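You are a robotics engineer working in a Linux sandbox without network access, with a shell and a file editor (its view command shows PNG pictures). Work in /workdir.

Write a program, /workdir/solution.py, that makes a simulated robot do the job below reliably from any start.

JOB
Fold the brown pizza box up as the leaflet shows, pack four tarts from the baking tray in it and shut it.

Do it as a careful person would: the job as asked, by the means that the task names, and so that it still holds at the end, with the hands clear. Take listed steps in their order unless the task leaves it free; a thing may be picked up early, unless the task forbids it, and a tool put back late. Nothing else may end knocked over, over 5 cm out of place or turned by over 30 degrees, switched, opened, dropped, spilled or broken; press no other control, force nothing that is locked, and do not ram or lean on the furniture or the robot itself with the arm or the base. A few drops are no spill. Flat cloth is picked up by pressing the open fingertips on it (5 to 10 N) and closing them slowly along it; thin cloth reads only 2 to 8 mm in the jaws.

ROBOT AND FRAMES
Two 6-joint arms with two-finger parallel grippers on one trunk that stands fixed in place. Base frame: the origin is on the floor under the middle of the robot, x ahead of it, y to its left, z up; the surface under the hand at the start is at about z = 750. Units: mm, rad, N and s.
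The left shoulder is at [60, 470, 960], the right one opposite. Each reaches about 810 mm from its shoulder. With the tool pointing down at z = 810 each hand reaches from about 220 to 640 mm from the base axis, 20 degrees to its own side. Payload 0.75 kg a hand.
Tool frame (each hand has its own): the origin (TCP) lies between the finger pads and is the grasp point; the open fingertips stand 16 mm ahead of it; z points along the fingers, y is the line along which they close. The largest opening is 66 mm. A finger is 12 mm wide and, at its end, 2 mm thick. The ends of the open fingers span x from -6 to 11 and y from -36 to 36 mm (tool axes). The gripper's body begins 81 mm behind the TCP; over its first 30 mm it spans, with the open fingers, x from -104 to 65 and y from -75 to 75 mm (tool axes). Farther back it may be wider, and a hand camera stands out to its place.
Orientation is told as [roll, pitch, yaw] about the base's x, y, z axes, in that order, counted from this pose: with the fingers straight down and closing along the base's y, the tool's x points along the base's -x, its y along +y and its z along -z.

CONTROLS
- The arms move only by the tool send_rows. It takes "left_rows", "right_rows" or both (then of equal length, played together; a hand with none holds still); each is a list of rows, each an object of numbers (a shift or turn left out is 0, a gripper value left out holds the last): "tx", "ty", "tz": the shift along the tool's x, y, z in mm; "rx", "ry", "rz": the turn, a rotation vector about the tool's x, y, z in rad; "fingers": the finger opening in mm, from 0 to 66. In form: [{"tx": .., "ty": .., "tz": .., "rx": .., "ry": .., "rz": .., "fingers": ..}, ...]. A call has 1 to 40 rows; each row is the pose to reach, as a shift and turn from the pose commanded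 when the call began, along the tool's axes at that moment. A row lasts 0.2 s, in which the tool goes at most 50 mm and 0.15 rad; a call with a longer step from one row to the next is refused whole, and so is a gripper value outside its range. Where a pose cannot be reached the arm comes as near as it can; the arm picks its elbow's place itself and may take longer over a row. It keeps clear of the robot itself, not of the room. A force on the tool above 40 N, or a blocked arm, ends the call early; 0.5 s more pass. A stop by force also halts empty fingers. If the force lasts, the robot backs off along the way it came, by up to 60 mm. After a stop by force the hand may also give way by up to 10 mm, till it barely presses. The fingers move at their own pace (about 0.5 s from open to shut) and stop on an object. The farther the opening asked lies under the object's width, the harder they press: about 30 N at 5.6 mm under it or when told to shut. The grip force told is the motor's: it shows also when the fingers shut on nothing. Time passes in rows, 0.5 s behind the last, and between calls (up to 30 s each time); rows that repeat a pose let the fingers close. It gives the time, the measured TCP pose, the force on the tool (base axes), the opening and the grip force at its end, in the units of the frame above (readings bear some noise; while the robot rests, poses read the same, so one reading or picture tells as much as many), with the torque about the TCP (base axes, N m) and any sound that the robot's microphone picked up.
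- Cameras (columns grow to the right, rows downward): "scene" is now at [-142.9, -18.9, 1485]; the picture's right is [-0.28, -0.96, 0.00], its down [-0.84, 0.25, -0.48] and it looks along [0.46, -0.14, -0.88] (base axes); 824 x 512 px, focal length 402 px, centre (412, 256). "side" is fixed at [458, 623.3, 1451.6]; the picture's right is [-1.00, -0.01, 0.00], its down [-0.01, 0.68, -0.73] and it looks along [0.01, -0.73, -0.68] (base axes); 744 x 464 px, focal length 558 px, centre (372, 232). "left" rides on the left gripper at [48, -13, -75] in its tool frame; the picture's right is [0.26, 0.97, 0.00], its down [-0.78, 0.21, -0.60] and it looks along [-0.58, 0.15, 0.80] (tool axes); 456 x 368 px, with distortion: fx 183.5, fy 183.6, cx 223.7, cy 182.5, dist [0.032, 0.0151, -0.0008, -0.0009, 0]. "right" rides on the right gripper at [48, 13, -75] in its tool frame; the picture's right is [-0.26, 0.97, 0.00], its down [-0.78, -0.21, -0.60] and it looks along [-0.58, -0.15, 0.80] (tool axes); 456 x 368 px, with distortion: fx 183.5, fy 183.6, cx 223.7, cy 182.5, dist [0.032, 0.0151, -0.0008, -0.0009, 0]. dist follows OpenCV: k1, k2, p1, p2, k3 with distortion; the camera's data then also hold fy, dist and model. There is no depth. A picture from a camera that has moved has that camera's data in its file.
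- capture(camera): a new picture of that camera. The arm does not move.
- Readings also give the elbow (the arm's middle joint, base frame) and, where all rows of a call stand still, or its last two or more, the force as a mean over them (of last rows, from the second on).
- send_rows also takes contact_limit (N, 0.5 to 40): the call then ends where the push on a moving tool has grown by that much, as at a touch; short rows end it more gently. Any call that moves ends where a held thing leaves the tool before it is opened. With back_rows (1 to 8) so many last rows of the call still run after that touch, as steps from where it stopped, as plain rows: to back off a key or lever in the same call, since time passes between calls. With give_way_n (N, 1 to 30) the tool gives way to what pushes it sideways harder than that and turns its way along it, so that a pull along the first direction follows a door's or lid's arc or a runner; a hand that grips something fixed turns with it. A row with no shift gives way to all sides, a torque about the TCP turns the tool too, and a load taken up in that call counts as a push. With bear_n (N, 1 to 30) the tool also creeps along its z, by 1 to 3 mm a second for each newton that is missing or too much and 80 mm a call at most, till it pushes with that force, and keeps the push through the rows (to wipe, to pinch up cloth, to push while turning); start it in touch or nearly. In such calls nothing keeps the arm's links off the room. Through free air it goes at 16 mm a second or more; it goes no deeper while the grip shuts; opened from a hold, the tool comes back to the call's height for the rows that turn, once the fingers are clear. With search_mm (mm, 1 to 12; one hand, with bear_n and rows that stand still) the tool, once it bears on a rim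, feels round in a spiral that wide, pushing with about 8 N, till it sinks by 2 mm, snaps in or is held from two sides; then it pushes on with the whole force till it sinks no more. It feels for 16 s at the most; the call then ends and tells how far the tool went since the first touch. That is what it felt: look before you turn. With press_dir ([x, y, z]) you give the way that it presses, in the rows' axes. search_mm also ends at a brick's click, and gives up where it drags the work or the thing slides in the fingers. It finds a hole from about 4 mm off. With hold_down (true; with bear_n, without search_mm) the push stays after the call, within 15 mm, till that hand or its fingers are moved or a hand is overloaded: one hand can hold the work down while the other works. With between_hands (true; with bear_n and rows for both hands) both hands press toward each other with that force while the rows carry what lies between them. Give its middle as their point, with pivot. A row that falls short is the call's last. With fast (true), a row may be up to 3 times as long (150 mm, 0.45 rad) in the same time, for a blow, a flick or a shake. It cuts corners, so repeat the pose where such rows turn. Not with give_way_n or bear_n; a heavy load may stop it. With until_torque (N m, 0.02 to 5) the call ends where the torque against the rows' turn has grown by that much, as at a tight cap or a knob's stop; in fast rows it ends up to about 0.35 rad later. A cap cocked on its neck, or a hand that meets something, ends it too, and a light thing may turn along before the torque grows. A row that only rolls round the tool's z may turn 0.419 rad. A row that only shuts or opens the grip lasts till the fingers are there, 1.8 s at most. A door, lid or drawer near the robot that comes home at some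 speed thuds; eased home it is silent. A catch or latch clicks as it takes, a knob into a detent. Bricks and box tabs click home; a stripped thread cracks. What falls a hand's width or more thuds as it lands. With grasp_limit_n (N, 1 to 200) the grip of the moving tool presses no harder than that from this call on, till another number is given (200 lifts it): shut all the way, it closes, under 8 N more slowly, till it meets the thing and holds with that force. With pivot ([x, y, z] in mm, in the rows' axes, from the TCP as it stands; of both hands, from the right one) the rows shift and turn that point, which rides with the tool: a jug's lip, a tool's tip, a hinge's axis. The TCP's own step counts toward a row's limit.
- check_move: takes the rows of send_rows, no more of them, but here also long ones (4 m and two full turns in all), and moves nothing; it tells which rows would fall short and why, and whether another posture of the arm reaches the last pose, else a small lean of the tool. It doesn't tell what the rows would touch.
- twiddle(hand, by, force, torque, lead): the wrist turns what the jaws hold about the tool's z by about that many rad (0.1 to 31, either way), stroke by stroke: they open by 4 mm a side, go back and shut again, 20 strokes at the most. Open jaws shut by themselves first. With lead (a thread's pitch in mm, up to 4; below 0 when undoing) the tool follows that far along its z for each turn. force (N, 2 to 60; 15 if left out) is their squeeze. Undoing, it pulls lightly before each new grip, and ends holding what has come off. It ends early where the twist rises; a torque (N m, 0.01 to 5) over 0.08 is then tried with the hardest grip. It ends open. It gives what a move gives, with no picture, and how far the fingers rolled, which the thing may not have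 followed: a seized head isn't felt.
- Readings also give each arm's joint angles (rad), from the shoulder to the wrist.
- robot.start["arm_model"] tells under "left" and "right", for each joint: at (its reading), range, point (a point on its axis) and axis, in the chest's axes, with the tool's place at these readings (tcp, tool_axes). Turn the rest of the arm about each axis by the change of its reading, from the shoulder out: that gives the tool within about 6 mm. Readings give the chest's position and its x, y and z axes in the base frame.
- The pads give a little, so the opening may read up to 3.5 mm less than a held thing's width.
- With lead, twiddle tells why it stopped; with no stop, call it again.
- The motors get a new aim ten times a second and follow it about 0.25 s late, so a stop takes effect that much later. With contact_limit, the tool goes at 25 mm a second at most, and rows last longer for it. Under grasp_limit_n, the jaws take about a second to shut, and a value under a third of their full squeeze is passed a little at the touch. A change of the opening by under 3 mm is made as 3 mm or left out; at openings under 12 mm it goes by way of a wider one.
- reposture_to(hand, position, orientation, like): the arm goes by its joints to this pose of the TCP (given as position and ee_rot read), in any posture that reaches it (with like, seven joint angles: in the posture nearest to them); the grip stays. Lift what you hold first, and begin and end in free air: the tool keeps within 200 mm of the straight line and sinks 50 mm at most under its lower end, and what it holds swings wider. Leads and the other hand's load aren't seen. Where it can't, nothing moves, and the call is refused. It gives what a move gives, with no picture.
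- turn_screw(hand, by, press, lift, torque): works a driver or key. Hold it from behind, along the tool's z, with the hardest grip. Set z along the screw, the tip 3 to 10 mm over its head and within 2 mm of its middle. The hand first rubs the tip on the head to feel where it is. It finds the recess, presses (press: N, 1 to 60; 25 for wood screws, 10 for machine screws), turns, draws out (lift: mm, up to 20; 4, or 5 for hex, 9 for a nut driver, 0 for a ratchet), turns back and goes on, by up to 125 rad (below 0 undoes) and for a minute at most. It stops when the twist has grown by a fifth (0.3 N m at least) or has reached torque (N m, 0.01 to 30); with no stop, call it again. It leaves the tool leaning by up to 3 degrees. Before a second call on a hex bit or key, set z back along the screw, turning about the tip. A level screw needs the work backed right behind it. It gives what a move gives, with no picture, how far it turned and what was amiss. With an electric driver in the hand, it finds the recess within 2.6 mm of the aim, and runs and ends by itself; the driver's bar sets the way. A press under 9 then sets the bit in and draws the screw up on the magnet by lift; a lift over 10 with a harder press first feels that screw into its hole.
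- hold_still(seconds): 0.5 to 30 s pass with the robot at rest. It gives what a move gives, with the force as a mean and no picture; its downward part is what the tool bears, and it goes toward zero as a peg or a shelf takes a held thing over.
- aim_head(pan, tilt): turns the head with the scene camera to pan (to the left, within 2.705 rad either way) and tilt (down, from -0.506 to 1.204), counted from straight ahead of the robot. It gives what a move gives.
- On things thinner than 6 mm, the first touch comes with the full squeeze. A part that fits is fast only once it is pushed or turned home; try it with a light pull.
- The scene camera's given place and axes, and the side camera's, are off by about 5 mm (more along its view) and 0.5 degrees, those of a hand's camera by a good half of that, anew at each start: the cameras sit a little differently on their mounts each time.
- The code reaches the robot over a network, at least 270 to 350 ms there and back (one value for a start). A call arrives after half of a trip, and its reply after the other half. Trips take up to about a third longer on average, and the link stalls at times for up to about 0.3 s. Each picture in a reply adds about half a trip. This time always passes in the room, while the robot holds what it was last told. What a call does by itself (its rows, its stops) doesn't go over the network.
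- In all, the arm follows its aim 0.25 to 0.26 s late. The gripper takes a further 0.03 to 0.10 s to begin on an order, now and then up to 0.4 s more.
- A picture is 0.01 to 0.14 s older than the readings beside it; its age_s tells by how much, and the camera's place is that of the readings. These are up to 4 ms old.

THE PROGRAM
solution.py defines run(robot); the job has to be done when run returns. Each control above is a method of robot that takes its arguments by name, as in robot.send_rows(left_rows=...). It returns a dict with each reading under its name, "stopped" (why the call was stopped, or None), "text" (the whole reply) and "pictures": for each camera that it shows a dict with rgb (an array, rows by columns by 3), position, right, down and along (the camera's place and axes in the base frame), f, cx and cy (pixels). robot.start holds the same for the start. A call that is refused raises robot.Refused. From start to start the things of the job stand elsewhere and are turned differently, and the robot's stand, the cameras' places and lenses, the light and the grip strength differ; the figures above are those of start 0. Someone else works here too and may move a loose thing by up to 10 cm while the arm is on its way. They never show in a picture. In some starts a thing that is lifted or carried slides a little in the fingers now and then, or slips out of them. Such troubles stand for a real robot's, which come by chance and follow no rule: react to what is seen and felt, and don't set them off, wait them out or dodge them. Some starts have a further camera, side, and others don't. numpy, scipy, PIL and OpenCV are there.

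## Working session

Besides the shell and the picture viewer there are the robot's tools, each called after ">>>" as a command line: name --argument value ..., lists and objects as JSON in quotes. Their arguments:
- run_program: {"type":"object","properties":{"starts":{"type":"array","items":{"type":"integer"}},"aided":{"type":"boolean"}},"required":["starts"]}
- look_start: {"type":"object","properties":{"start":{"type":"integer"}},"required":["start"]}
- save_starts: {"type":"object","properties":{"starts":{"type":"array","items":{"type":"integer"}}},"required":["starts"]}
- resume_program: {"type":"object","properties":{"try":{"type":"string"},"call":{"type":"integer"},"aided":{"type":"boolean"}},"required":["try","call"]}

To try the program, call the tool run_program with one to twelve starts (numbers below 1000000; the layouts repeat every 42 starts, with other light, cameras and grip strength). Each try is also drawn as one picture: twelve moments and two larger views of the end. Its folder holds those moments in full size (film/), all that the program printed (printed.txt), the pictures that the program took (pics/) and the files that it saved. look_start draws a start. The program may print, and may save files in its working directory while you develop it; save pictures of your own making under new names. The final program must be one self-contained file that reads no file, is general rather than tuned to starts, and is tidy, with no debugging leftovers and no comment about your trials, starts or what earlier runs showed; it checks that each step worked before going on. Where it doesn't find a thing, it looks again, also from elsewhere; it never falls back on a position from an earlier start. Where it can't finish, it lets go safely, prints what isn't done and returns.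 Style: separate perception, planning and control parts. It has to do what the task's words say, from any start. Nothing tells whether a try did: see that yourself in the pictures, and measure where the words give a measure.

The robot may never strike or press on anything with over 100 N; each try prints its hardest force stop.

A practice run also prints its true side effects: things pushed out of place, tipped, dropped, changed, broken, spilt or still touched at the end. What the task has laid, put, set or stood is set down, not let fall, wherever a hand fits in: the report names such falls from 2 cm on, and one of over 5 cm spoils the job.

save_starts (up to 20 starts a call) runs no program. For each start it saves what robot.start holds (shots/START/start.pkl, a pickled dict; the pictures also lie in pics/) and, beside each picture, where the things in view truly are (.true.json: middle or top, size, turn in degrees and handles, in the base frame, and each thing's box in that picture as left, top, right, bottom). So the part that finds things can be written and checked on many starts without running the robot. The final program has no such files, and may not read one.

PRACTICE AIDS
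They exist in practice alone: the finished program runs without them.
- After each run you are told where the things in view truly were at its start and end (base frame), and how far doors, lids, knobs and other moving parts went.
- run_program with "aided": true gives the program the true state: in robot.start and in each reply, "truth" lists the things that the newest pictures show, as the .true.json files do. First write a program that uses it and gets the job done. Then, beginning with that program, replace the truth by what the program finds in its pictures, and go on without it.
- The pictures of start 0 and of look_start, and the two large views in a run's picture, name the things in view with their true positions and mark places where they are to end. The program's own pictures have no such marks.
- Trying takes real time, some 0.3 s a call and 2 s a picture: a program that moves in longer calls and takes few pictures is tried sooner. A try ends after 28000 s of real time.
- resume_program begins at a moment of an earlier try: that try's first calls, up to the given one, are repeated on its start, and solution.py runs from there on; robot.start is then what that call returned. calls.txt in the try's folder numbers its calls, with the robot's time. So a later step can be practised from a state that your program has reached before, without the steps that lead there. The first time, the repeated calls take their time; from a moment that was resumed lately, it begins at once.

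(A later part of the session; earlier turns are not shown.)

```bash
cd /workdir && cat src/e_arm.py && cat dev/harness.py && cat dev/z1.py
```

```text
# ==========================================================================
# Control: one arm
# ==========================================================================

class Failure(Exception):
    """A step that could not be done."""


class Cramped(Failure):
    """The arm cannot follow its rows from the posture that it is in."""


class Arm:
    """Moves the fingertips to true poses, with the joints' lag and give allowed for."""
    STIFFNESS = np.array([80.0, 270, 230, 55, 80, 10])
    ROW_SHIFT, ROW_TURN = 42.0, 7.5

    def __init__(self, robot, name):
        self.robot, self.name, self.reply = robot, name, robot.start
        self.chain = Chain(robot.start['arm_model'][name], np.array(robot.start['chest position']))
        view = View(robot.start['pictures'][name])
        self.stated_mount = inv(self.read_pose()) @ view.frame
        self.calibration = Calibration(self.chain, self.seen_mount(view))
        self.way = np.zeros(6)
        self.aim = self.joints()
        self.trim = np.zeros(6)
        self.sent, self.in_step, self.other = None, False, None
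        self.box, self.clicked = None, False
        self.taken_at = None

    def reading(self, key):
        return self.reply[f'{self.name}_{key}']

    def read_pose(self):
        rotation = Rotation.from_euler('xyz', self.reading('ee_rot')).as_matrix()
        return pose(rotation @ DOWN[:3, :3], self.reading('position'))

    def joints(self):
        return self.chain.solve(self.read_pose(), np.array(self.reading('joint angles'))[Chain.USED])[0]

    def tip(self, joints=None):
        return self.calibration.tool(self.joints() if joints is None else joints) @ TIP

    def camera(self):
        return self.calibration.tool(self.joints()) @ self.calibration.mount

    def bearing(self, point):
        return math.degrees(math.atan2(*(point - self.chain.shoulder)[1::-1]))

    def distance(self, point):
        return np.linalg.norm((point - self.chain.shoulder)[:2])

    def seen_mount(self, view):
        """The camera's place on the tool as the open fingers show it, or else as stated."""
        mount = find_mount(view, self.stated_mount) if self.reading('width') > OPEN - 1 else None
        return self.stated_mount if mount is None else mount

    def picture(self):
        view = View(self.robot.capture(camera=self.name)['pictures'][self.name])
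        if self.calibration.mount is self.stated_mount:
            self.calibration.remount(self.seen_mount(view))
        view.mask_fingers(self.calibration.mount, self.reading('width'))
        return view

    def solve(self, tip, near):
        return self.calibration.joints(tip @ inv(TIP), near)

    def posture(self, tip):
        """The elbow-up joints for a tip frame, with the wrist's roll nearest to its middle; None if out of reach."""
        bearing = math.radians(self.bearing(tip[:3, 3]))
        roll = (bearing - math.radians(heading(tip @ DOWN)) + math.pi) % (2 * math.pi) - math.pi
        side = np.sign(self.chain.axes[0, 2])
        joints, miss = self.solve(tip, np.array([side * bearing, 0.5, 1.5, 0, 1.2, side * roll]))
        low, high = self.chain.limits.T
        within = (joints > low + 0.05).all() and (joints < high - 0.05).all()
        return joints if miss < 0.5 and within and 0.4 < joints[2] < 2.7 else None

    def room(self, tips):
        """The least distance, in rad, from a joint's end or from the straight wrist along these tip frames."""
        joints, least = self.posture(tips[0]), np.inf
        if joints is None:
            return -np.inf
        for tip in tips:
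            joints, miss = self.solve(tip, joints)
            low, high = self.chain.limits.T
            least = min(least, *(joints - low), *(high - joints), joints[2] - 0.3, joints[4] - 0.15, 1 - miss)
        return least

    def lag(self, joints, give):
        """How far the command must lead the joints for their weight and their friction, which grows with the load."""
        tool = self.chain.frame(joints)
        lever = self.distance(tool[:3, 3] - 150 * tool[:3, 2])
        sag = np.array([0, 0.041 * lever, 5.5, 0.5, 1, 0])
        friction = np.array([3, 3.5, 2.5, 4.5, 4, 5]) + np.array([0, 0.48, 0.5, 0, 0, 0]) * np.abs(sag - 1000 * give)
        return (self.way * friction - sag) / 1000

    def tip_jacobian(self, joints, lever=0.0):
        tool, jacobian = self.chain.forward(joints)
        return jacobian[:3] + np.cross(jacobian[3:].T, tool[:3, :3] @ (TIP[:3, 3] + (0, lever, 0))).T

    def give(self, joints, force, lever=0.0):
        """How far the joints give when the fingertips push with this force."""
        return self.tip_jacobian(joints, lever).T @ force / 1000 / self.STIFFNESS

    def command(self, joints, step):
        """The pose to send so that the joints come to these angles and the tips press as asked."""
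        self.way = np.clip(self.way + (joints - self.aim) / 0.002, -1, 1)
        self.aim = joints
        give = self.give(joints, step.push, step.lever)
        return self.chain.frame(joints + self.trim + self.lag(joints, give) + give)

    def settle(self):
        """In free air, gives the arm an absolute command, from which rows can be counted."""
        self.command_absolutely(self.command(self.joints(), Step(None)))

    def unwind(self, tip):
        """In free air, goes to a tip frame by the joints, out of whatever posture the arm is in."""
        joints = self.posture(tip)
        self.command_absolutely(self.command(joints, Step(None)), like=np.insert(joints, 2, 0).tolist())

    def command_absolutely(self, target, **options):
        """Beside the other hand this may be refused; then rows lead there from the command that the pose suggests."""
        angles = Rotation.from_matrix((target @ DOWN)[:3, :3]).as_euler('xyz')
        try:
            self.reply = self.robot.reposture_to(hand=self.name, position=target[:3, 3].tolist(),
                                                 orientation=angles.tolist(), **options)
            self.in_step = not self.reply['stopped']
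            self.sent = target if self.in_step else self.read_pose()
        except self.robot.Refused:
            joints = self.joints()
            give = self.give(joints, -np.array(self.reading('force')))
            self.sent, self.in_step = self.chain.frame(joints + self.lag(joints, give) + give), False
            print('   REFUSED', self.name, f0((target - self.sent)[:3, 3]))  #D
            self.send([(target, None)], {})

    def true_up(self):
        """In free air, adds to the next commands what the joints fell short by."""
        short = np.clip(self.aim - self.joints(), -0.015, 0.015)
        self.way = np.clip(self.way + short / 0.002 * (self.way * short > 0), -1, 1)
        self.trim = self.trim + short

    def hold_to(self, step, slack=2.0):
        """Repeats a step, each time with what the joints fell short by, till the tips are there."""
        for _ in range(4):
            if np.linalg.norm((self.tip() - self.box @ step.tip)[:3, 3]) < slack:
                break
            self.true_up()
            self.work([step] * 2)

    def correct_push(self, force, slack):
        """In contact, adds to the next commands what the push lacks of this force; False if that is within slack."""
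        lacking = force + np.array(self.reading('force'))
        if np.linalg.norm(lacking) < slack:
            return False
        self.trim = self.trim + self.give(self.aim, 0.8 * lacking)
        return True

    def load(self):
        """The upward force on the fingertips, and where it acts along the tool's y."""
        axes, force = self.tip()[:3, :3], np.array(self.reading('force'))
        torque = np.array(self.reading('ft_torque')) * 1000 - np.cross(axes @ TIP[:3, 3], force)
        return force[2], -torque @ axes[:, 0] / max(force[2], 3)

    def follow(self, steps, **options):
        """Runs the steps; where the grip merely lost what it pinched, it goes on with the rest."""
        rows = []
        for step in steps:
            joints, miss = self.solve(step.tip, self.aim)
            if miss > 2:
                raise Failure(f'a pose is out of the {self.name} arm\'s reach')
            target = self.command(joints, step)
            rows += [(target, step.fingers)]
        while rows:
            rows = self.send(rows, options)

    def work(self, steps, **options):
        """Runs steps that are given in the frame of the box, as this arm's camera last saw it."""
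        self.follow([step._replace(tip=self.box @ step.tip, push=self.box[:3, :3] @ step.push) for step in steps],
                    **options)

    def send(self, rows, options):
        """Sends the first rows in one call and returns those that are still to do."""
        spread, last = [], self.sent
        for target, fingers in rows:
            change = untwist(inv(last) @ target)
            count = math.ceil(max(np.linalg.norm(change[:3]) / 48, np.linalg.norm(change[3:]) / 8.4, 1e-6))
            spread += [(blend(last, target, (i + 1) / count), fingers) for i in range(count)]
            last = target
        now = spread[:40]
        message = []
        for target, fingers in now:
            change = untwist(inv(self.sent) @ target)
            row = dict(zip(('tx', 'ty', 'tz', 'rx', 'ry', 'rz'), [*change[:3], *np.radians(change[3:])]))
            message.append({**row, **({} if fingers is None else {'fingers': np.clip(fingers, 0, OPEN)})})
        message = [{key: float(value) for key, value in row.items()} for row in message]
        if 'bear_n' in options:
            way = unit(self.tip_jacobian(self.aim) @ self.give(self.aim, downward(1.0)))
            options = options | {'press_dir': (way @ self.sent[:3, :3]).tolist(), 'bear_n': -options['bear_n'] * way[2]}
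            self.in_step = False
        self.reply = self.robot.send_rows(**{self.name + '_rows': message}, **options)
        self.clicked = self.clicked or 'click' in self.reply['text']
        reason = self.reply['stopped'] or ('out of reach' in self.reply['text'] and 'short of its goal')
        if not reason:
            self.sent = now[-1][0]
            return spread[40:]
        print('   STOP', self.robot.n, reason[:70], self.reading('force'))  #D
        self.heed_stop()
        lost = 'left the tool' in reason
        if not lost or self.taken_at is not None:
            self.aim, self.taken_at = self.joints(), None if lost else self.taken_at
            raise (Failure if self.reply['stopped'] else Cramped)(f'the {self.name} arm was {reason}')
        done = int(reason.split('row')[1].split()[0])
        if 'bear_n' not in options:
            self.command_absolutely(now[done - 1][0])
        return spread[min(done, len(spread) - 1):]

    def heed_stop(self):
        """A stop leaves both arms commanded to where they are; the other one is sent back to its command."""
        self.sent, self.in_step = self.read_pose(), False
        if self.other.sent is not None:
            self.other.reply = self.reply
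            self.other.command_absolutely(self.other.sent)

    def route(self, tip, fingers=None):
        """Steps along the straight line to a tip frame, turning the way that the wrist allows."""
        goal = self.posture(tip)
        if goal is None:
            raise Failure(f'a pose is out of the {self.name} arm\'s reach')
        begin, start = self.aim, self.tip(self.aim)
        turns = [self.tip(begin + share * (goal - begin)) for share in np.linspace(0, 1, 9)]
        angle = sum(np.linalg.norm(untwist(inv(a) @ b)[3:]) for a, b in zip(turns, turns[1:]))
        count = math.ceil(max(np.linalg.norm(tip[:3, 3] - start[:3, 3]) / self.ROW_SHIFT, angle / self.ROW_TURN, 1))
        steps, (low, high) = [], self.chain.limits.T
        for share in np.arange(1, count + 1) / count:
            joints = begin + share * (goal - begin)
            frame = pose(self.tip(joints)[:3, :3], start[:3, 3] + share * (tip[:3, 3] - start[:3, 3]))
            steps.append(Step(self.tip(np.clip(self.solve(frame, joints)[0], low + 0.05, high - 0.05)), fingers))
        return steps + steps[-1:]

    def travel(self, tip, fingers=None):
        self.trim = np.zeros(6)
        for _ in range(3):
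            if not self.in_step:
                self.settle()
            self.follow(self.route(tip, fingers))
            off = untwist(inv(tip) @ self.tip())
            if np.linalg.norm(off[:3]) < 20 and np.linalg.norm(off[3:]) < 5:
                return
            print('   ASTRAY', self.name, f0(off))  #D
            self.in_step = False
        raise Failure(f'the {self.name} arm does not get to its place')

    def grip(self, widths, **options):
        rows = [(self.sent, width) for width in widths]
        while rows:
            rows = self.send(rows, options)

    def wait(self, seconds):
        self.reply = self.robot.hold_still(seconds=seconds)
        if self.reply['stopped']:
            print('   STOP wait', self.reply['stopped'][:70])  #D
            self.heed_stop()
import pickle, base64, time, builtins, traceback
_out = open('out.txt', 'w') if not globals().get('DRY') else None
def print(*a):
    builtins.print(*a, file=_out, flush=True)
NAMES = {'right side': 'near side', 'left side': 'far side', 'right front ear': 'near front ear', 'left front ear': 'far front ear',
         'right back ear': 'near back ear', 'left back ear': 'far back ear', 'front wall': 'front', 'wall top': 'top', 'inner wall': 'inner',
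         'back wall': 'back', 'lid': 'lid', 'lid flap': 'flap', 'right lid wing': 'near wing', 'left lid wing': 'far wing'}
def f1(v): return '[' + ' '.join('%.1f' % x for x in np.ravel(v)) + ']'
def f0(v): return '[' + ' '.join('%.0f' % x for x in np.ravel(v)) + ']'
def short(n): return ''.join(w[0] for w in n.split()) if ' ' in n else n
SC, LOOKS, SEEN = [], [], set()
class Spy:
    def __init__(s, robot, n):
        s.robot, s.n, s.start, s.truth, s.Refused, s.last = robot, n, robot.start, robot.start.get('truth', []), robot.Refused, robot.start; s.time = robot.start.get('time', 0)
    def __getattr__(s, name):
        f = getattr(s.robot, name)
        def call(**k):
            r = f(**k); s.n += 1
            if r.get('truth') and r.get('pictures'): s.truth = r['truth']
            s.last = r; s.time = r.get('time', s.time)
            for line in r['text'].split('\n'):
                if ('heard' in line or 'short' in line) and name != 'capture': print('   TEXT', s.n, line[:200])
            return r
        return call
    def true_folds(s):
        return {NAMES.get(t['name'][16:], t['name']): t['now'] for t in s.truth if 'now' in t}
    def true_box(s):
        b = [t for t in s.truth if t['name'] == 'brown pizza box']
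        return shift(b[0]['centre'][0], b[0]['centre'][1], 750) @ turn(z=b[0]['yaw'] - 180) if b else None
    def true_tarts(s): return [np.array(t['centre']) for t in s.truth if t['name'] == 'tart']
def xyh(b): return f0([*b[:2, 3], heading(b)]) if b is not None else ''
class Dev(Bench):
    def look(s, arm, spread=8.0):
        before = dict(box=s.box, shape=dict(s.shape.__dict__), cal=pickle.dumps(arm.calibration.__dict__ | {'chain': None}), guesses=s.guesses, spread=spread, joints=arm.joints(), arm=arm.name, width=arm.reading('width'))
        folds = dict(s.folds)
        try:
            fit = Bench.look(s, arm, spread)
        finally:
            LOOKS.append(dict(before, n=s.robot.n, pic=s.robot.last['pictures'].get(arm.name), truth=s.robot.true_folds(), tbox=s.robot.true_box(), after=(s.box, dict(s.folds)), mount=arm.calibration.mount))
        tf = s.robot.true_folds()
        names = [n for n in PANELS if abs(s.folds.get(n, 0) - tf.get(n, s.folds.get(n, 0))) > 7 or abs(s.folds.get(n, 0) - folds.get(n, 0)) > 3]
        print(s.robot.n, 'look%s %d/%d s%.0f' % (arm.name[0].upper(), fit.matched, fit.missed, fit.surprise), xyh(s.box), 'z%.0f' % (s.box[2, 3] - 750), 'T' + xyh(s.robot.true_box()),
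              ' '.join('%s=%.0f(%s)' % (short(n), s.folds.get(n, 0), '%.0f' % tf[n] if n in tf else '?') for n in names))
        return fit
    def peek(s, tag='', cam='right'):
        if not PEEK: return
        s.robot.capture(camera=cam)
        print(s.robot.n, 'peek', xyh(s.robot.true_box()), ' '.join('%s=%.0f' % (short(n), v) for n, v in sorted(s.robot.true_folds().items()) if abs(v - s.folds.get(n, 0)) > 7 or short(n) in tag.split()))
    def tell(s, tag, box=None, arm=None):
        if box is not None: return print(s.robot.n, tag, xyh(box), 'T' + xyh(s.robot.true_box()))
        arm = arm or s.right; frame = s.box if arm.box is None else arm.box
        T = inv(frame) @ arm.tip(); A = inv(frame) @ arm.tip(arm.aim)
        print(s.robot.n, tag, 'tip', f0(T[:3, 3]), 'err', f0((T - A)[:3, 3]), 'F', f0(frame[:3, :3].T @ arm.reading('force')), 'w%.0f g%.0f' % (arm.reading('width'), arm.reading('grasp_force')))
    def tips(s, p, tag):
        R = s.right; C = R.box @ p.crease; T = inv(C) @ R.tip(); w = R.reading('width')
        a, b = apply(T, [(0, -p.sign * w / 2, 0), (0, p.sign * w / 2, 0)])
        print(s.robot.n, tag, 'in', f0(a[1:]), '/%.0f' % p.inset, 'out', f0(b[1:]), 'w%.0f g%.0f' % (w, R.reading('grasp_force')), 'F', f0(C[:3, :3].T @ R.reading('force')))
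    def tell_tart(s, arm, near, tart):
        T = s.robot.true_tarts()
        print(s.robot.n, 'tart', arm.name, f0(near[:2]), None if tart is None else f1(tart[:2]), 'T' + f0(min(T, key=lambda t: np.linalg.norm(t - near))) if T else '', SC[-6:]); SC.clear()
    def tell_packed(s):
        b = s.robot.true_box()
        print(s.robot.n, 'packed', *[f0(t[:2]) for t in s.packed], SC[-6:], 'T', *[f0(apply(inv(b), t)) for t in s.robot.true_tarts() if b is not None]); SC.clear()
    def tell_trouble(s, e):
        print(s.robot.n, 'TROUBLE', str(e)[:150], ' < '.join('%s:%d' % (f.name, f.lineno) for f in traceback.extract_tb(e.__traceback__)[::-1] if f.name not in ('carry_out', 'repeat', '<lambda>', 'send', 'follow', 'work')))
        s.peek('', 'scene'); s.troubles = getattr(s, 'troubles', 0) + 1
        if s.troubles >= MAX_TROUBLES: raise KeyboardInterrupt
    def save(s, name):
        arms = {a.name: {k: v for k, v in a.__dict__.items() if k not in ('robot', 'chain', 'calibration', 'reply', 'other')} | {'reply': {k: v for k, v in a.reply.items() if k not in ('pictures', 'truth', 'arm_model', 'text')}, 'chain': a.chain.__dict__,
                'calibration': {k: v for k, v in a.calibration.__dict__.items() if k != 'chain'}} for a in (s.right, s.left)}
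        pickle.dump(dict(n=s.robot.n, time=s.robot.time, eyes={k: p['position'] for k, p in s.robot.last.get('pictures', {}).items()}, arms=arms, job={k: v for k, v in s.__dict__.items() if k not in ('robot', 'right', 'left', 'shape', 'troubles')}, shape=s.shape.__dict__), open(f'state_{name}.pkl', 'wb'))
PEEK, MAX_TROUBLES, LAST = True, 4, 99
def exp(bench):
    for number in range(getattr(bench, 'stage', 0), min(len(STAGES), LAST + 1)):
        bench.stage = number; bench.save(number); name, stage = STAGES[number]
        print('== stage', number, name, 'call', bench.robot.n, 't%.0f' % bench.robot.time)
        if carry_out(bench, stage):
            builtins.print('FAILED', name); print('FAILED', name); return
    bench.stage = number + 1; bench.save(number + 1); print('== DONE call', bench.robot.n, 't%.0f' % bench.robot.time); bench.peek('back lid flap', 'scene')
def run(robot):
    if STATES:
        sts = [pickle.loads(base64.b64decode(b)) for b in STATES]
        st = min(sts, key=lambda st: match_state(st, robot.start))
        spy = Spy(robot, st['n']); job = Dev.__new__(Dev); job.__dict__.update(st['job']); job.robot = spy; job.shape = Shape(**st['shape'])
        for name, d in st['arms'].items():
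            a = Arm.__new__(Arm); a.__dict__.update(d); a.robot = spy
            a.chain = Chain.__new__(Chain); a.chain.__dict__.update(d['chain'])
            a.calibration = Calibration.__new__(Calibration); a.calibration.__dict__.update(d['calibration'], chain=a.chain)
            setattr(job, name, a)
        job.right.other, job.left.other = job.left, job.right
    else:
        job = Dev(Spy(robot, 0))
    t = time.time()
    try:
        exp(job)
    except KeyboardInterrupt:
        print('GAVE UP')
    except Failure as e:
        print('FAILURE', e, ' < '.join('%s:%d' % (f.name, f.lineno) for f in traceback.extract_tb(e.__traceback__)[::-1]))
    except Exception as e:
        print(traceback.format_exc()); builtins.print('CRASH', e)
    finally:
        job.save('end'); pickle.dump(dict(looks=LOOKS), open('log.pkl', 'wb')); print('real %.0f s' % (time.time() - t))
def match_state(st, start):
    if 'time' in start: return abs(st['time'] - start['time'])
    return min(np.linalg.norm(np.subtract(p['position'], st['eyes'].get(k, (9999, 0, 0)))) for k, p in start['pictures'].items())
_run = run
def run(robot):
    global TIP
    b = [t for t in robot.start['truth'] if t['name'] == 'brown pizza box'][0]['centre']
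    dz = {421: 5.0, 409: 2.5}.get(round(b[0]), -5.0)
    TIP = shift(3.7, 0, 16 + dz); print('dz', dz)
    _run(robot)
```

```bash
cd /workdir && cat src/d_plan.py
```

```text
# ==========================================================================
# Planning: places and steps, in the box frame unless said otherwise
# ==========================================================================

# A tip frame, the opening, the force to push with and how far along the tool's y that force acts.
Step = namedtuple('Step', 'tip fingers push lever', defaults=(None, np.zeros(3), 0.0))
PRESS, HARDEST_PRESS, HOVER, OVER_LID = 14.0, 35.0, 70.0, 280.0

PARKS = {'left': shift(300, 420, 980) @ turn(z=-15) @ DOWN, 'right': shift(280, -580, 1030) @ turn(z=-20) @ DOWN}
LOW_VIEW = shift(-20, -120, 140) @ turn(z=90) @ DOWN
HIGH_VIEW = shift(10, -115, OVER_LID) @ turn(z=-90) @ DOWN
WALL_VIEW = shift(10, -40, 150) @ turn(z=60) @ DOWN
PACKING_VIEW = shift(-10, 0, 150) @ turn(z=60) @ DOWN
RIDGE_VIEW = shift(-70, 90, 130) @ turn(x=-25) @ DOWN
SURVEYS = {
    'right': [shift(0, -130, 140) @ turn(z=90) @ DOWN,
              shift(-130, -150, 110) @ turn(x=30) @ DOWN,
              shift(-30, -40, 140) @ turn(z=-70) @ turn(x=30) @ DOWN,
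              shift(-70, -60, 90) @ turn(z=90) @ turn(x=35) @ DOWN],
    'left': [shift(0, 150, 140) @ turn(x=-20) @ turn(z=-90) @ DOWN,
             RIDGE_VIEW,
             shift(-30, 110, 110) @ turn(x=-35) @ turn(z=-50) @ DOWN]}


def downward(force):
    return np.array([0, 0, -force])


def above(tip, rises, fingers=None):
    return [Step(shift(z=rise) @ tip, fingers) for rise in rises]


def behind(tip, distances, fingers=None):
    return [Step(tip @ shift(z=-distance), fingers) for distance in distances]


def pressing(tip, forces):
    return [Step(tip, None, downward(force)) for force in forces]


def between(start, end, count):
    """Folds on the way from one set to another."""
    return [{**start, **{name: start.get(name, 0.0) * (1 - share) + angle * share for name, angle in end.items()}}
            for share in np.linspace(0, 1, count)]


def rest_after(angle):
    """Where a crease comes to rest after it was held at this angle."""
    return 0.64 * angle - 6.5


# ---- where the box is worked on (base frame) ----

SEARCH_MIDDLE = shift(420, -240, TABLE)  # the middle of the right hand's part of the table


def first_station(box, edge):
    """The nearest place where the flat blank's near side lies on the table and within reach."""
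    x = np.clip(box[0, 3], max(edge + 160, 420), max(edge + 160, 500))
    y = np.clip(box[1, 3], -420, math.sqrt(max(450 ** 2 - (x - 60) ** 2, 140 ** 2)) - 470)
    return shift(x, y, TABLE) @ turn(z=heading(box))


def folding_station(edge, tarts):
    x = np.clip(edge + 150, 420, 465)
    return shift(x, min(-290 - 0.7 * (x - 420), min(tart[1] for tart in tarts) - 280), TABLE)


def over_lid(tip, bearing):
    """Tip frames above the standing lid, the nearest to this one first: more upright, then nearer to the shoulder."""
    raised = shift(z=max(TABLE + OVER_LID - tip[2, 3], 0)) @ tip
    upright = shift(*raised[:3, 3]) @ turn(z=heading(raised @ DOWN)) @ DOWN
    return ([blend(raised, upright, share) for share in (0, 0.3, 0.6, 1)]
            + [shift(-back * cos(bearing), -back * sin(bearing)) @ upright for back in range(25, 250, 25)])


def shared_station(edge, tarts):
    """A place that both hands reach, clear of the tarts."""
    x = np.clip(edge + 100, 365, np.clip(edge + 75, 402, 412))
    return shift(x, np.clip(min(tart[1] for tart in tarts) - 210, -213 - 0.75 * (402 - x), -205), TABLE)


# ---- the walls ----

def crease_frame(name):
    """A panel's crease in the flat blank's coordinates, with y toward the panel."""
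    panel = PANELS[name]
    return shift(*panel.crease) @ turn(z=math.degrees(math.atan2(panel.axis[1], panel.axis[0])))


DRAG_GRIP = shift(-30, -20, CARD) @ turn(z=90) @ DOWN
CARRY_GRIP = crease_frame('near side') @ shift(z=CARD / 2) @ turn(x=-5) @ shift(z=WALL - 16) @ DOWN

# What is folded by pinching: each hinge's share of the fold, its crease and length, how far in
# from the crease a fingertip may press, the angle that it should rest at and the angle to bend it to.
Flap = namedtuple('Flap', 'hinges crease length inset rest goal')
FLAPS = {
    'near side': Flap({'near side': 1}, crease_frame('near side'), WALL, 54, 83, 156),
    'far side': Flap({'far side': 1}, crease_frame('far side'), WALL, 54, 83, 156),
    'inner wall': Flap({'top': 0.08, 'inner': 0.92}, shift(0, 145.5), 46.0, 42, 84, 172),
    'front wall': Flap({'front': 1}, crease_frame('front'), 54.5, 54, 25, 76),
}
DRAGS = (5.0, 8.0, 2.0)


def folded(flap, angle):
    return {hinge: share * angle for hinge, share in flap.hinges.items()}


# The hand's yaw on each ear before it is folded, which leaves the wrist room to twist it.
EARS = {'far back ear': 90, 'near back ear': -90, 'near front ear': 90, 'far front ear': -90}
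EAR_PUSHES, EAR_TILTS = (3.0, 4.0, 2.0), (0.0, 1.5, 3.5)


def ear_grip(name, folds, tilt=0.0, radius=30.0, depth=15.0):
    """The tip frame that holds an ear by its faces from above.  A tilt presses the box's other end on the table."""
    side = PANELS[name].parent
    x, y = PANELS[side].crease[0], PANELS[name].crease[1]
    upright = shift(x, y + math.copysign(radius, y), WALL - depth) @ turn(z=EARS[name]) @ DOWN
    ear = panel_frames(folds | {side: np.clip(folds[side], 80, 84)})[name]
    grip = ear @ inv(panel_frames({side: 90})[name]) @ upright
    return shift(0, y) @ turn(x=math.copysign(tilt, y)) @ shift(0, -y) @ grip


class Pinch:
    """Steps for folding a flap whose parent panel lies on the table: the inner fingertip presses on
    the parent, inset from the crease, while the outer one works the flap.  On a low flap the whole hand also
    drags inward, which relieves the inner fingertip.  The crease frame lies on the table with y toward the flap."""
    GAP, SQUEEZE, LEVEL, FIRM = 6.0, 7.0, -3.0, 23.0

    def __init__(self, flap, flipped, angle, drag=0.0):
        self.crease, self.length, self.goal, self.angle = flap.crease, flap.length, flap.goal, angle
        self.drag = drag if angle < 40 else 0.0
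        self.reach = flap.length * cos(min(angle, 90)) + CARD / 2 * sin(angle)
        self.inset = min(flap.inset, OPEN - self.reach - self.GAP)
        self.flip = turn(z=180 * flipped)
        self.sign = -1 if flipped else 1
        self.reached, self.way_back = angle, []

    def step(self, roll, width, press=PRESS, rise=0.0, drag=0.0):
        tilt = width * sin(roll) + CARD
        anchor = shift(0, -self.inset, CARD - min(tilt, 0) + 3.2 * sin(max(roll, 0)) + rise)
        tip = self.crease @ anchor @ turn(x=roll) @ shift(0, width / 2) @ DOWN @ self.flip
        push = self.crease[:3, :3] @ (0, -drag, -press)
        return Step(tip, width, push, -self.sign * width / 2 * np.clip(tilt, -1, 1))

    def above(self, height):
        return self.step(0, OPEN, 0, height).tip

    def rolls(self):
        return [self.step(roll, 50).tip for roll in range(0, 49, 4)]

    def near(self, roll):
        return [self.step(roll, OPEN, 0, rise) for rise in (40, 18, 9, 7)]

    def land(self, roll):
        return ([self.step(roll, OPEN, 0, rise) for rise in (4, 2, 0.5)]
                + [self.step(roll, OPEN, press) for press in (5, 10, PRESS)])

    def nip(self):
        return self.reach + self.inset - self.SQUEEZE

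    def anchor(self, tip, width):
        """Takes over where the fingers, at this tip frame and opening, have nipped the flap's edge."""
        inner = apply(inv(self.crease) @ tip, (0, -self.sign * width / 2, 0))[1]
        self.inset = max(width - self.reach + 0.095 * self.length * sin(self.angle), 4)
        self.crease = self.crease @ shift(y=inner + self.inset)

    def stuck(self, roll):
        """The opening and the flap's angle at this roll, if the nipped edge sticks on the outer finger."""
        depth = self.length * sin(self.angle)
        rise = min(depth + self.inset * sin(roll), self.length)
        width = math.sqrt(self.length ** 2 - rise ** 2) + self.inset * cos(roll) - 0.095 * depth
        return width, roll + math.degrees(math.asin(rise / self.length))

    def lift(self, start, end):
        """Rolls the hand about the firmly pressed inner tip, with the grip left as it is."""
        self.reached, self.way_back = self.stuck(end)[1], np.linspace((end, self.stuck(end)[0]), (20, OPEN), 5)
        return [self.step(roll, self.stuck(roll)[0], self.FIRM, drag=self.drag)._replace(fingers=None)
                for roll in np.linspace(start, end, int((end - start) / 2) + 2)[1:]]

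    def fold(self, roll):
        """The nipped edge sticks on the outer finger while the hand rolls about the inner tip.  Once the
        flap is steep enough to slide on the finger, the outer tip sweeps it round the crease."""
        stuck, goal, sweeps = self.stuck, self.goal, self.goal > 115
        end = next((now for now in np.arange(roll + 2, 46) if stuck(now)[1] > (now + 55 if sweeps else goal)), 46)
        rolls = np.linspace(roll + 2, end, int((end - roll) / 4.5) + 2)
        steps = [self.step(now, stuck(now)[0], drag=self.drag) for now in rolls]
        if self.angle < 40:
            steps = [step._replace(fingers=max(stuck(end)[0] - self.SQUEEZE, 0)) for step in steps]
        last, self.reached = (end, stuck(end)[0]), stuck(end)[1]
        if end == 46 or not sweeps:
            self.way_back = np.linspace(last, (min(end, 20), OPEN), 6)
            return steps
        radius = min(0.6 * self.length, 0.62 * self.inset)

        def on_arc(at):
            x, z = self.inset + radius * cos(at) + CARD / 2 * sin(at), radius * sin(at) - CARD * cos(at)
            return math.degrees(math.atan2(z, x)), math.hypot(x, z)

        path = list(np.linspace(last, on_arc(115), int((46 - end) / 2.5) + 5)[1:])
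        path += [on_arc(at) for at in np.linspace(115, goal, 9)[1:]]
        self.reached, self.way_back = goal, [on_arc(at) for at in np.linspace(goal, 100, 6)]
        return steps + [self.step(*place) for place in path]

    def release(self, opening):
        """The hand eases off and rolls back before it lifts, as a steeply rolled tip may have dug into the card."""
        steps = [self.step(*self.way_back[0], PRESS / 2)._replace(fingers=None)] * 2
        for roll, width in self.way_back[1:]:
            opening = min(width, opening + 6)
            steps.append(self.step(roll, opening, PRESS / 2))
        steps += [self.step(roll, opening, 0, rise)._replace(fingers=None) for rise in (2, 8, 15)]
        for share in np.linspace(0, 1, 5)[1:]:
            steps.append(self.step(roll * (1 - 0.4 * share), opening + (OPEN - opening) * share, 0, 16 + 8 * share))
        return steps + [self.step(0.45 * roll, OPEN, 0, 45), self.step(0.3 * roll, OPEN, 0, 70)]


class RollOver:
    """The left hand's steps for rolling the inner wall over the ears while the box is held down.  The hand leans
    outward: its lower fingertip pushes the front wall upright, then the upper one presses the inner wall round."""
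    UPRIGHT, OUTER, INNER, TORQUE, PLACE = 88.0, 35.0, 30.0, 130.0, -58.0
    HOOKED = {'front': UPRIGHT, 'top': 52, 'inner': 88}

    def __init__(self, folds):
        self.folds = folds

    def hand(self, lower_tip, width, lean, back=0.0):
        return shift(*lower_tip) @ turn(x=-lean) @ shift(self.PLACE, -width / 2, back) @ DOWN

    def wall_push(self, angle, torque=0.0, gap=0.0, back=0.0):
        wall = panel_frames({'front': angle})['front']
        lean = np.interp(angle, (40, self.UPRIGHT), (45, 32))
        tip = self.hand(apply(wall, (0, 91.5 + self.OUTER, 0)) + (0, gap, 0), OPEN, lean, back)
        return Step(tip, OPEN, wall[:3, 2] * torque / self.OUTER, OPEN / 2)

    def approach(self):
        return [self.wall_push(self.folds['front'], 0, 22, back) for back in (75, 40, 15, 0, 0)]

    def raise_wall(self):
        start = self.folds['front']
        return [self.wall_push(start, 0, 10)] + [self.wall_push(angle, min(3.5 * (angle - start), self.TORQUE))
                                                 for angle in np.linspace(start, self.UPRIGHT, 12)]

    def wall_turn(self, share, clear=0.0):
        folds = between({**self.folds, 'front': self.UPRIGHT}, self.HOOKED, 101)[round(100 * share)]
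        upper = apply(panel_frames(folds)['inner'], (0, 146.4 + self.INNER, 0))
        lean, span = 32, 94 - upper[1]
        lower = upper + (0, span, -span * sin(lean) / cos(lean))
        push = np.array([0, np.interp(share, (0, 0.6), (-4, -1)), np.interp(share, (0, 0.4, 1), (0, -7, -11))])
        width = span / cos(lean) + clear
        return Step(self.hand(lower, width, lean), width, push, -width / 2 * min(3 * share, 1))

    def reach_over(self):
        return [self.wall_turn(0, clear) for clear in (20, 15, 10, 5)]

    def turn_over(self, start, end):
        return [self.wall_turn(share) for share in np.linspace(start, end, 7)]

    @staticmethod
    def release(tip):
        way = ((30, 0), (36, 10), (42, 30), (55, 60), (OPEN, 90))
        return [Step(tip @ shift(z=-back), width) for width, back in way]


PIN = shift(0, -45, CARD) @ turn(x=15) @ turn(z=90) @ DOWN
WALL_LOCKED = {'front': 90, 'top': 84, 'inner': 96, 'near side': 89, 'far side': 89,
               'near front ear': 90, 'far front ear': 90}
WALL_HOOKED = WALL_LOCKED | {'top': 24, 'inner': 127}
WALL_SPRUNG = {'front': 53, 'top': 33, 'inner': 83}


def on_ridge(box, edge, farthest):
    """The left hand's tip frame on the front wall's ridge, over the table so that the box does not tip."""
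    return shift(np.clip(edge + 15 - box[0, 3], -55, farthest), 75, 49) @ turn(x=-40) @ DOWN


def astride(width, height, gap=0.0):
    """The right hand astride the front wall, with the outer fingertip this gap outside it."""
    return Step(shift(56, 93 + gap - width / 2, height) @ turn(y=13) @ DOWN, width)


# ---- the lid ----

FRONT_GRIP = shift(45, 88.5, 18) @ DOWN
SIDE_GRIP = shift(-86.5, 33, 30) @ turn(x=-45) @ turn(z=-90) @ DOWN
LID_BENT, LID_STANDING, LID_LAID_BACK = {'back': 52, 'lid': 74}, {'back': 46, 'lid': 40}, {'back': 42, 'lid': 25}

# Twists of a panel on the lid, best first: where along its crease the hand holds it,
# the hand's lean along that crease and the angle to bend it to.
Twist = namedtuple('Twist', 'name place lean goal')
TWISTS = {'far wing': [Twist('far wing', -281, 57, 154), Twist('far wing', -279, 74, 120)],
          'near wing': [Twist('near wing', -283, -62, 154)],
          'flap': [Twist('flap', 0, 0, 100)]}
LEAST_REST = {'far wing': 80, 'near wing': 80, 'flap': 40}


def tipping(angles):
    """Steps that tip the box backward by its front wall, so that the back wall bends against the table."""
    hinge = shift(0, -91.5, CARD / 2)
    return [Step(hinge @ turn(x=angle) @ inv(hinge) @ FRONT_GRIP, None, downward(min(5, angle / 5)))
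            for angle in angles]


def tab_grip(how, flipped, folds, radius=27.0):
    """The tip frame that holds a wing or the flap by its faces, this far from its crease."""
    crease = panel_frames(folds)['lid'] @ shift(0, how.place) @ crease_frame(how.name) @ shift(z=CARD / 2)
    return (crease @ turn(x=folds.get(how.name, 0.0) - 90) @ shift(z=radius) @ turn(y=how.lean)
            @ DOWN @ turn(z=180 * flipped))


def twisting(how, flipped, folds):
    """Tip frames that bend a wing or the flap, and those that bring it back to where it rests."""
    bent = {how.name: how.goal} | (LID_LAID_BACK if how.name == 'flap' else {})
    rested = between(folds, bent, 11)[1] | {how.name: rest_after(how.goal)}
    return [[tab_grip(how, flipped, each) for each in way]
            for way in (between(folds, bent, 24), between(folds | bent, rested, 10))]


# ---- shutting ----

SHUT = {'back': 89, 'lid': 93, 'flap': 87}
HALF_SHUT = {'back': 90, 'lid': 68}
LID_SPRUNG = [{'back': 46, 'lid': 40}, {'back': 60, 'lid': 55}, {'back': 80, 'lid': 70}]
SHUTTING_X = -20.0
FRONT_VIEW = shift(-25, 150, 105) @ turn(y=-12) @ turn(x=-18) @ turn(z=-90) @ DOWN


def on_lid(flipped, back, lid, lean, gap, along=55.0, width=OPEN, forward=0.0, down=0.0):
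    """A step with one fingertip on the lid, this far along it from its crease, and the other behind the back wall."""
    spot = apply(panel_frames({'back': back, 'lid': lid})['lid'], (SHUTTING_X, -139.5 - along, 0))
    tip = shift(*spot) @ shift(0, -gap) @ turn(x=lean) @ shift(0, -width / 2 - 1) @ turn(z=180 * flipped) @ DOWN
    return Step(tip, width, np.array([0, forward, -down]))


def lowering(flipped, folds):
    """Steps that push the back wall upright, which keeps the wings off the ears,
    and then bring the lid down till its flap hangs before the front wall."""
    back, lid = folds['back'], min(folds['lid'], 44)
    way = np.array([(back, lid, 52, 25, 20, 26, 0, 0), (back, lid, 52, 0, 20, 26, 0, 0),
                    (70, lid + 6, 54, -2, 18, 28, 2.5, 0), (90, lid + 9, 54, -3, 18, 30, 4.5, 0.5),
                    (90, 58, 45, -3, 38, 50, 4.5, 2), (90, 68, 37, -3, 55, OPEN, 3, 3)])
    return [on_lid(flipped, *(a + share * (b - a))) for a, b in zip(way, way[1:]) for share in np.linspace(0, 1, 6)[1:]]


def lid_press(flipped, angle, force):
    return [on_lid(flipped, 90, angle, 37 - (angle - 68) * 0.85, -3, forward=1.5, down=force)] * 3


def box_stop(y, z):
    """The left hand's shut fingertips before the front wall, with the hand leaning away from the lid."""
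    return Step(shift(SHUTTING_X, y + 2, z) @ turn(x=-38) @ DOWN, 0.0)


def fence(y, z, push=0.0):
    """The narrow side of the left hand's shut fingers as a nearly upright fence that begins at this place."""
    tip = shift(SHUTTING_X, y, z) @ turn(y=-18) @ turn(x=-24) @ shift(y=5) @ turn(z=-90) @ DOWN
    return Step(tip, 0.0, np.array([0, -push, 0]))


def guiding(folds):
    """Steps that lead before the hanging flap's edge, and those that push it in over the front wall."""
    z = max(apply(panel_frames(folds)['flap'], (0, -350, 0))[2] - 8, WALL + 22)
    way = [(104, z, 0), (97, z - 3, 1), (91, z - 7, 2), (91, z - 7, 2), (84, z - 11, 2.5), (79, z - 14, 3),
           (76, z - 16, 3), (76, z - 16, 3), (76, 63, 3), (76, 58, 3), (76, 58, 3)]
    return [fence(y, z) for y in (135, 120, 114, 114)], [fence(*place) for place in way]


# ---- the tarts ----

TARTS = 4
TART_PLACES = [(-31, -25), (31, -25), (31, 36), (-31, 36)]
TART_IN_BOX = CARD + TART_HEIGHT
TART_CARRIED, TART_OVER_WALL = TART_HEIGHT + 32, TART_HEIGHT + 60


def tart_grip(middle, yaw, lean=0.0):
    """The tip frame that holds a tart by its rim, given the middle of its top."""
    return shift(*middle) @ turn(z=yaw) @ turn(y=-lean) @ DOWN @ shift(z=14)


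def in_box(box, tart):
    return np.abs(apply(inv(box), tart)[:2]).max() < 80


def beside_box(box, tart):
    x, y, _ = apply(inv(box), tart)
    return y > 105 or (y > -60 and abs(x) > 105)


def clear_yaw(box, tart, yaw):
    """The hand's yaw for a tart: close to the box, its fingers must shut along the wall."""
    x, y, _ = np.abs(apply(inv(box), tart))
    return yaw if max(x, y) > 145 else heading(box) + math.copysign(90, yaw) * (y > x)


def free_place(packed):
    """The next place in the box, given the places of the tarts that are in it."""
    def gap(place):
        return min([np.linalg.norm(tart[:2] - place) for tart in packed], default=np.inf)

    spare = [(x, y) for y in range(-35, 46, 5) for x in range(-45, 46, 5)]
    return next((place for place in TART_PLACES if gap(place) > 2 * TART_RADIUS + 2), None) or max(spare, key=gap)


def handover_places(box, edge, tray_places, tarts):
    """Where a tart can be put down for the other hand (base frame): free places on the tray, then on the table."""
    table = [np.array([x, y, TABLE + TART_HEIGHT]) for x in np.arange(edge + 35, 560, 10) for y in range(-110, 140, 10)]
    table = [place for place in table if all(np.linalg.norm(place - other) > 100 for other in tray_places)]
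    table.sort(key=lambda place: np.linalg.norm(place[:2] - (380, -20)))
    return [place for place in tray_places + table
            if apply(inv(box), place)[1] > 148 and all(np.linalg.norm(place - tart) > 70 for tart in tarts)]


def straight(a, b, fingers=None, pace=18.0):
    change = untwist(inv(a) @ b)
    count = int(max(np.linalg.norm(change[:3]) / pace, np.linalg.norm(change[3:]) / 6)) + 1
    return [Step(blend(a, b, share), fingers) for share in np.arange(1, count + 1) / count]
```

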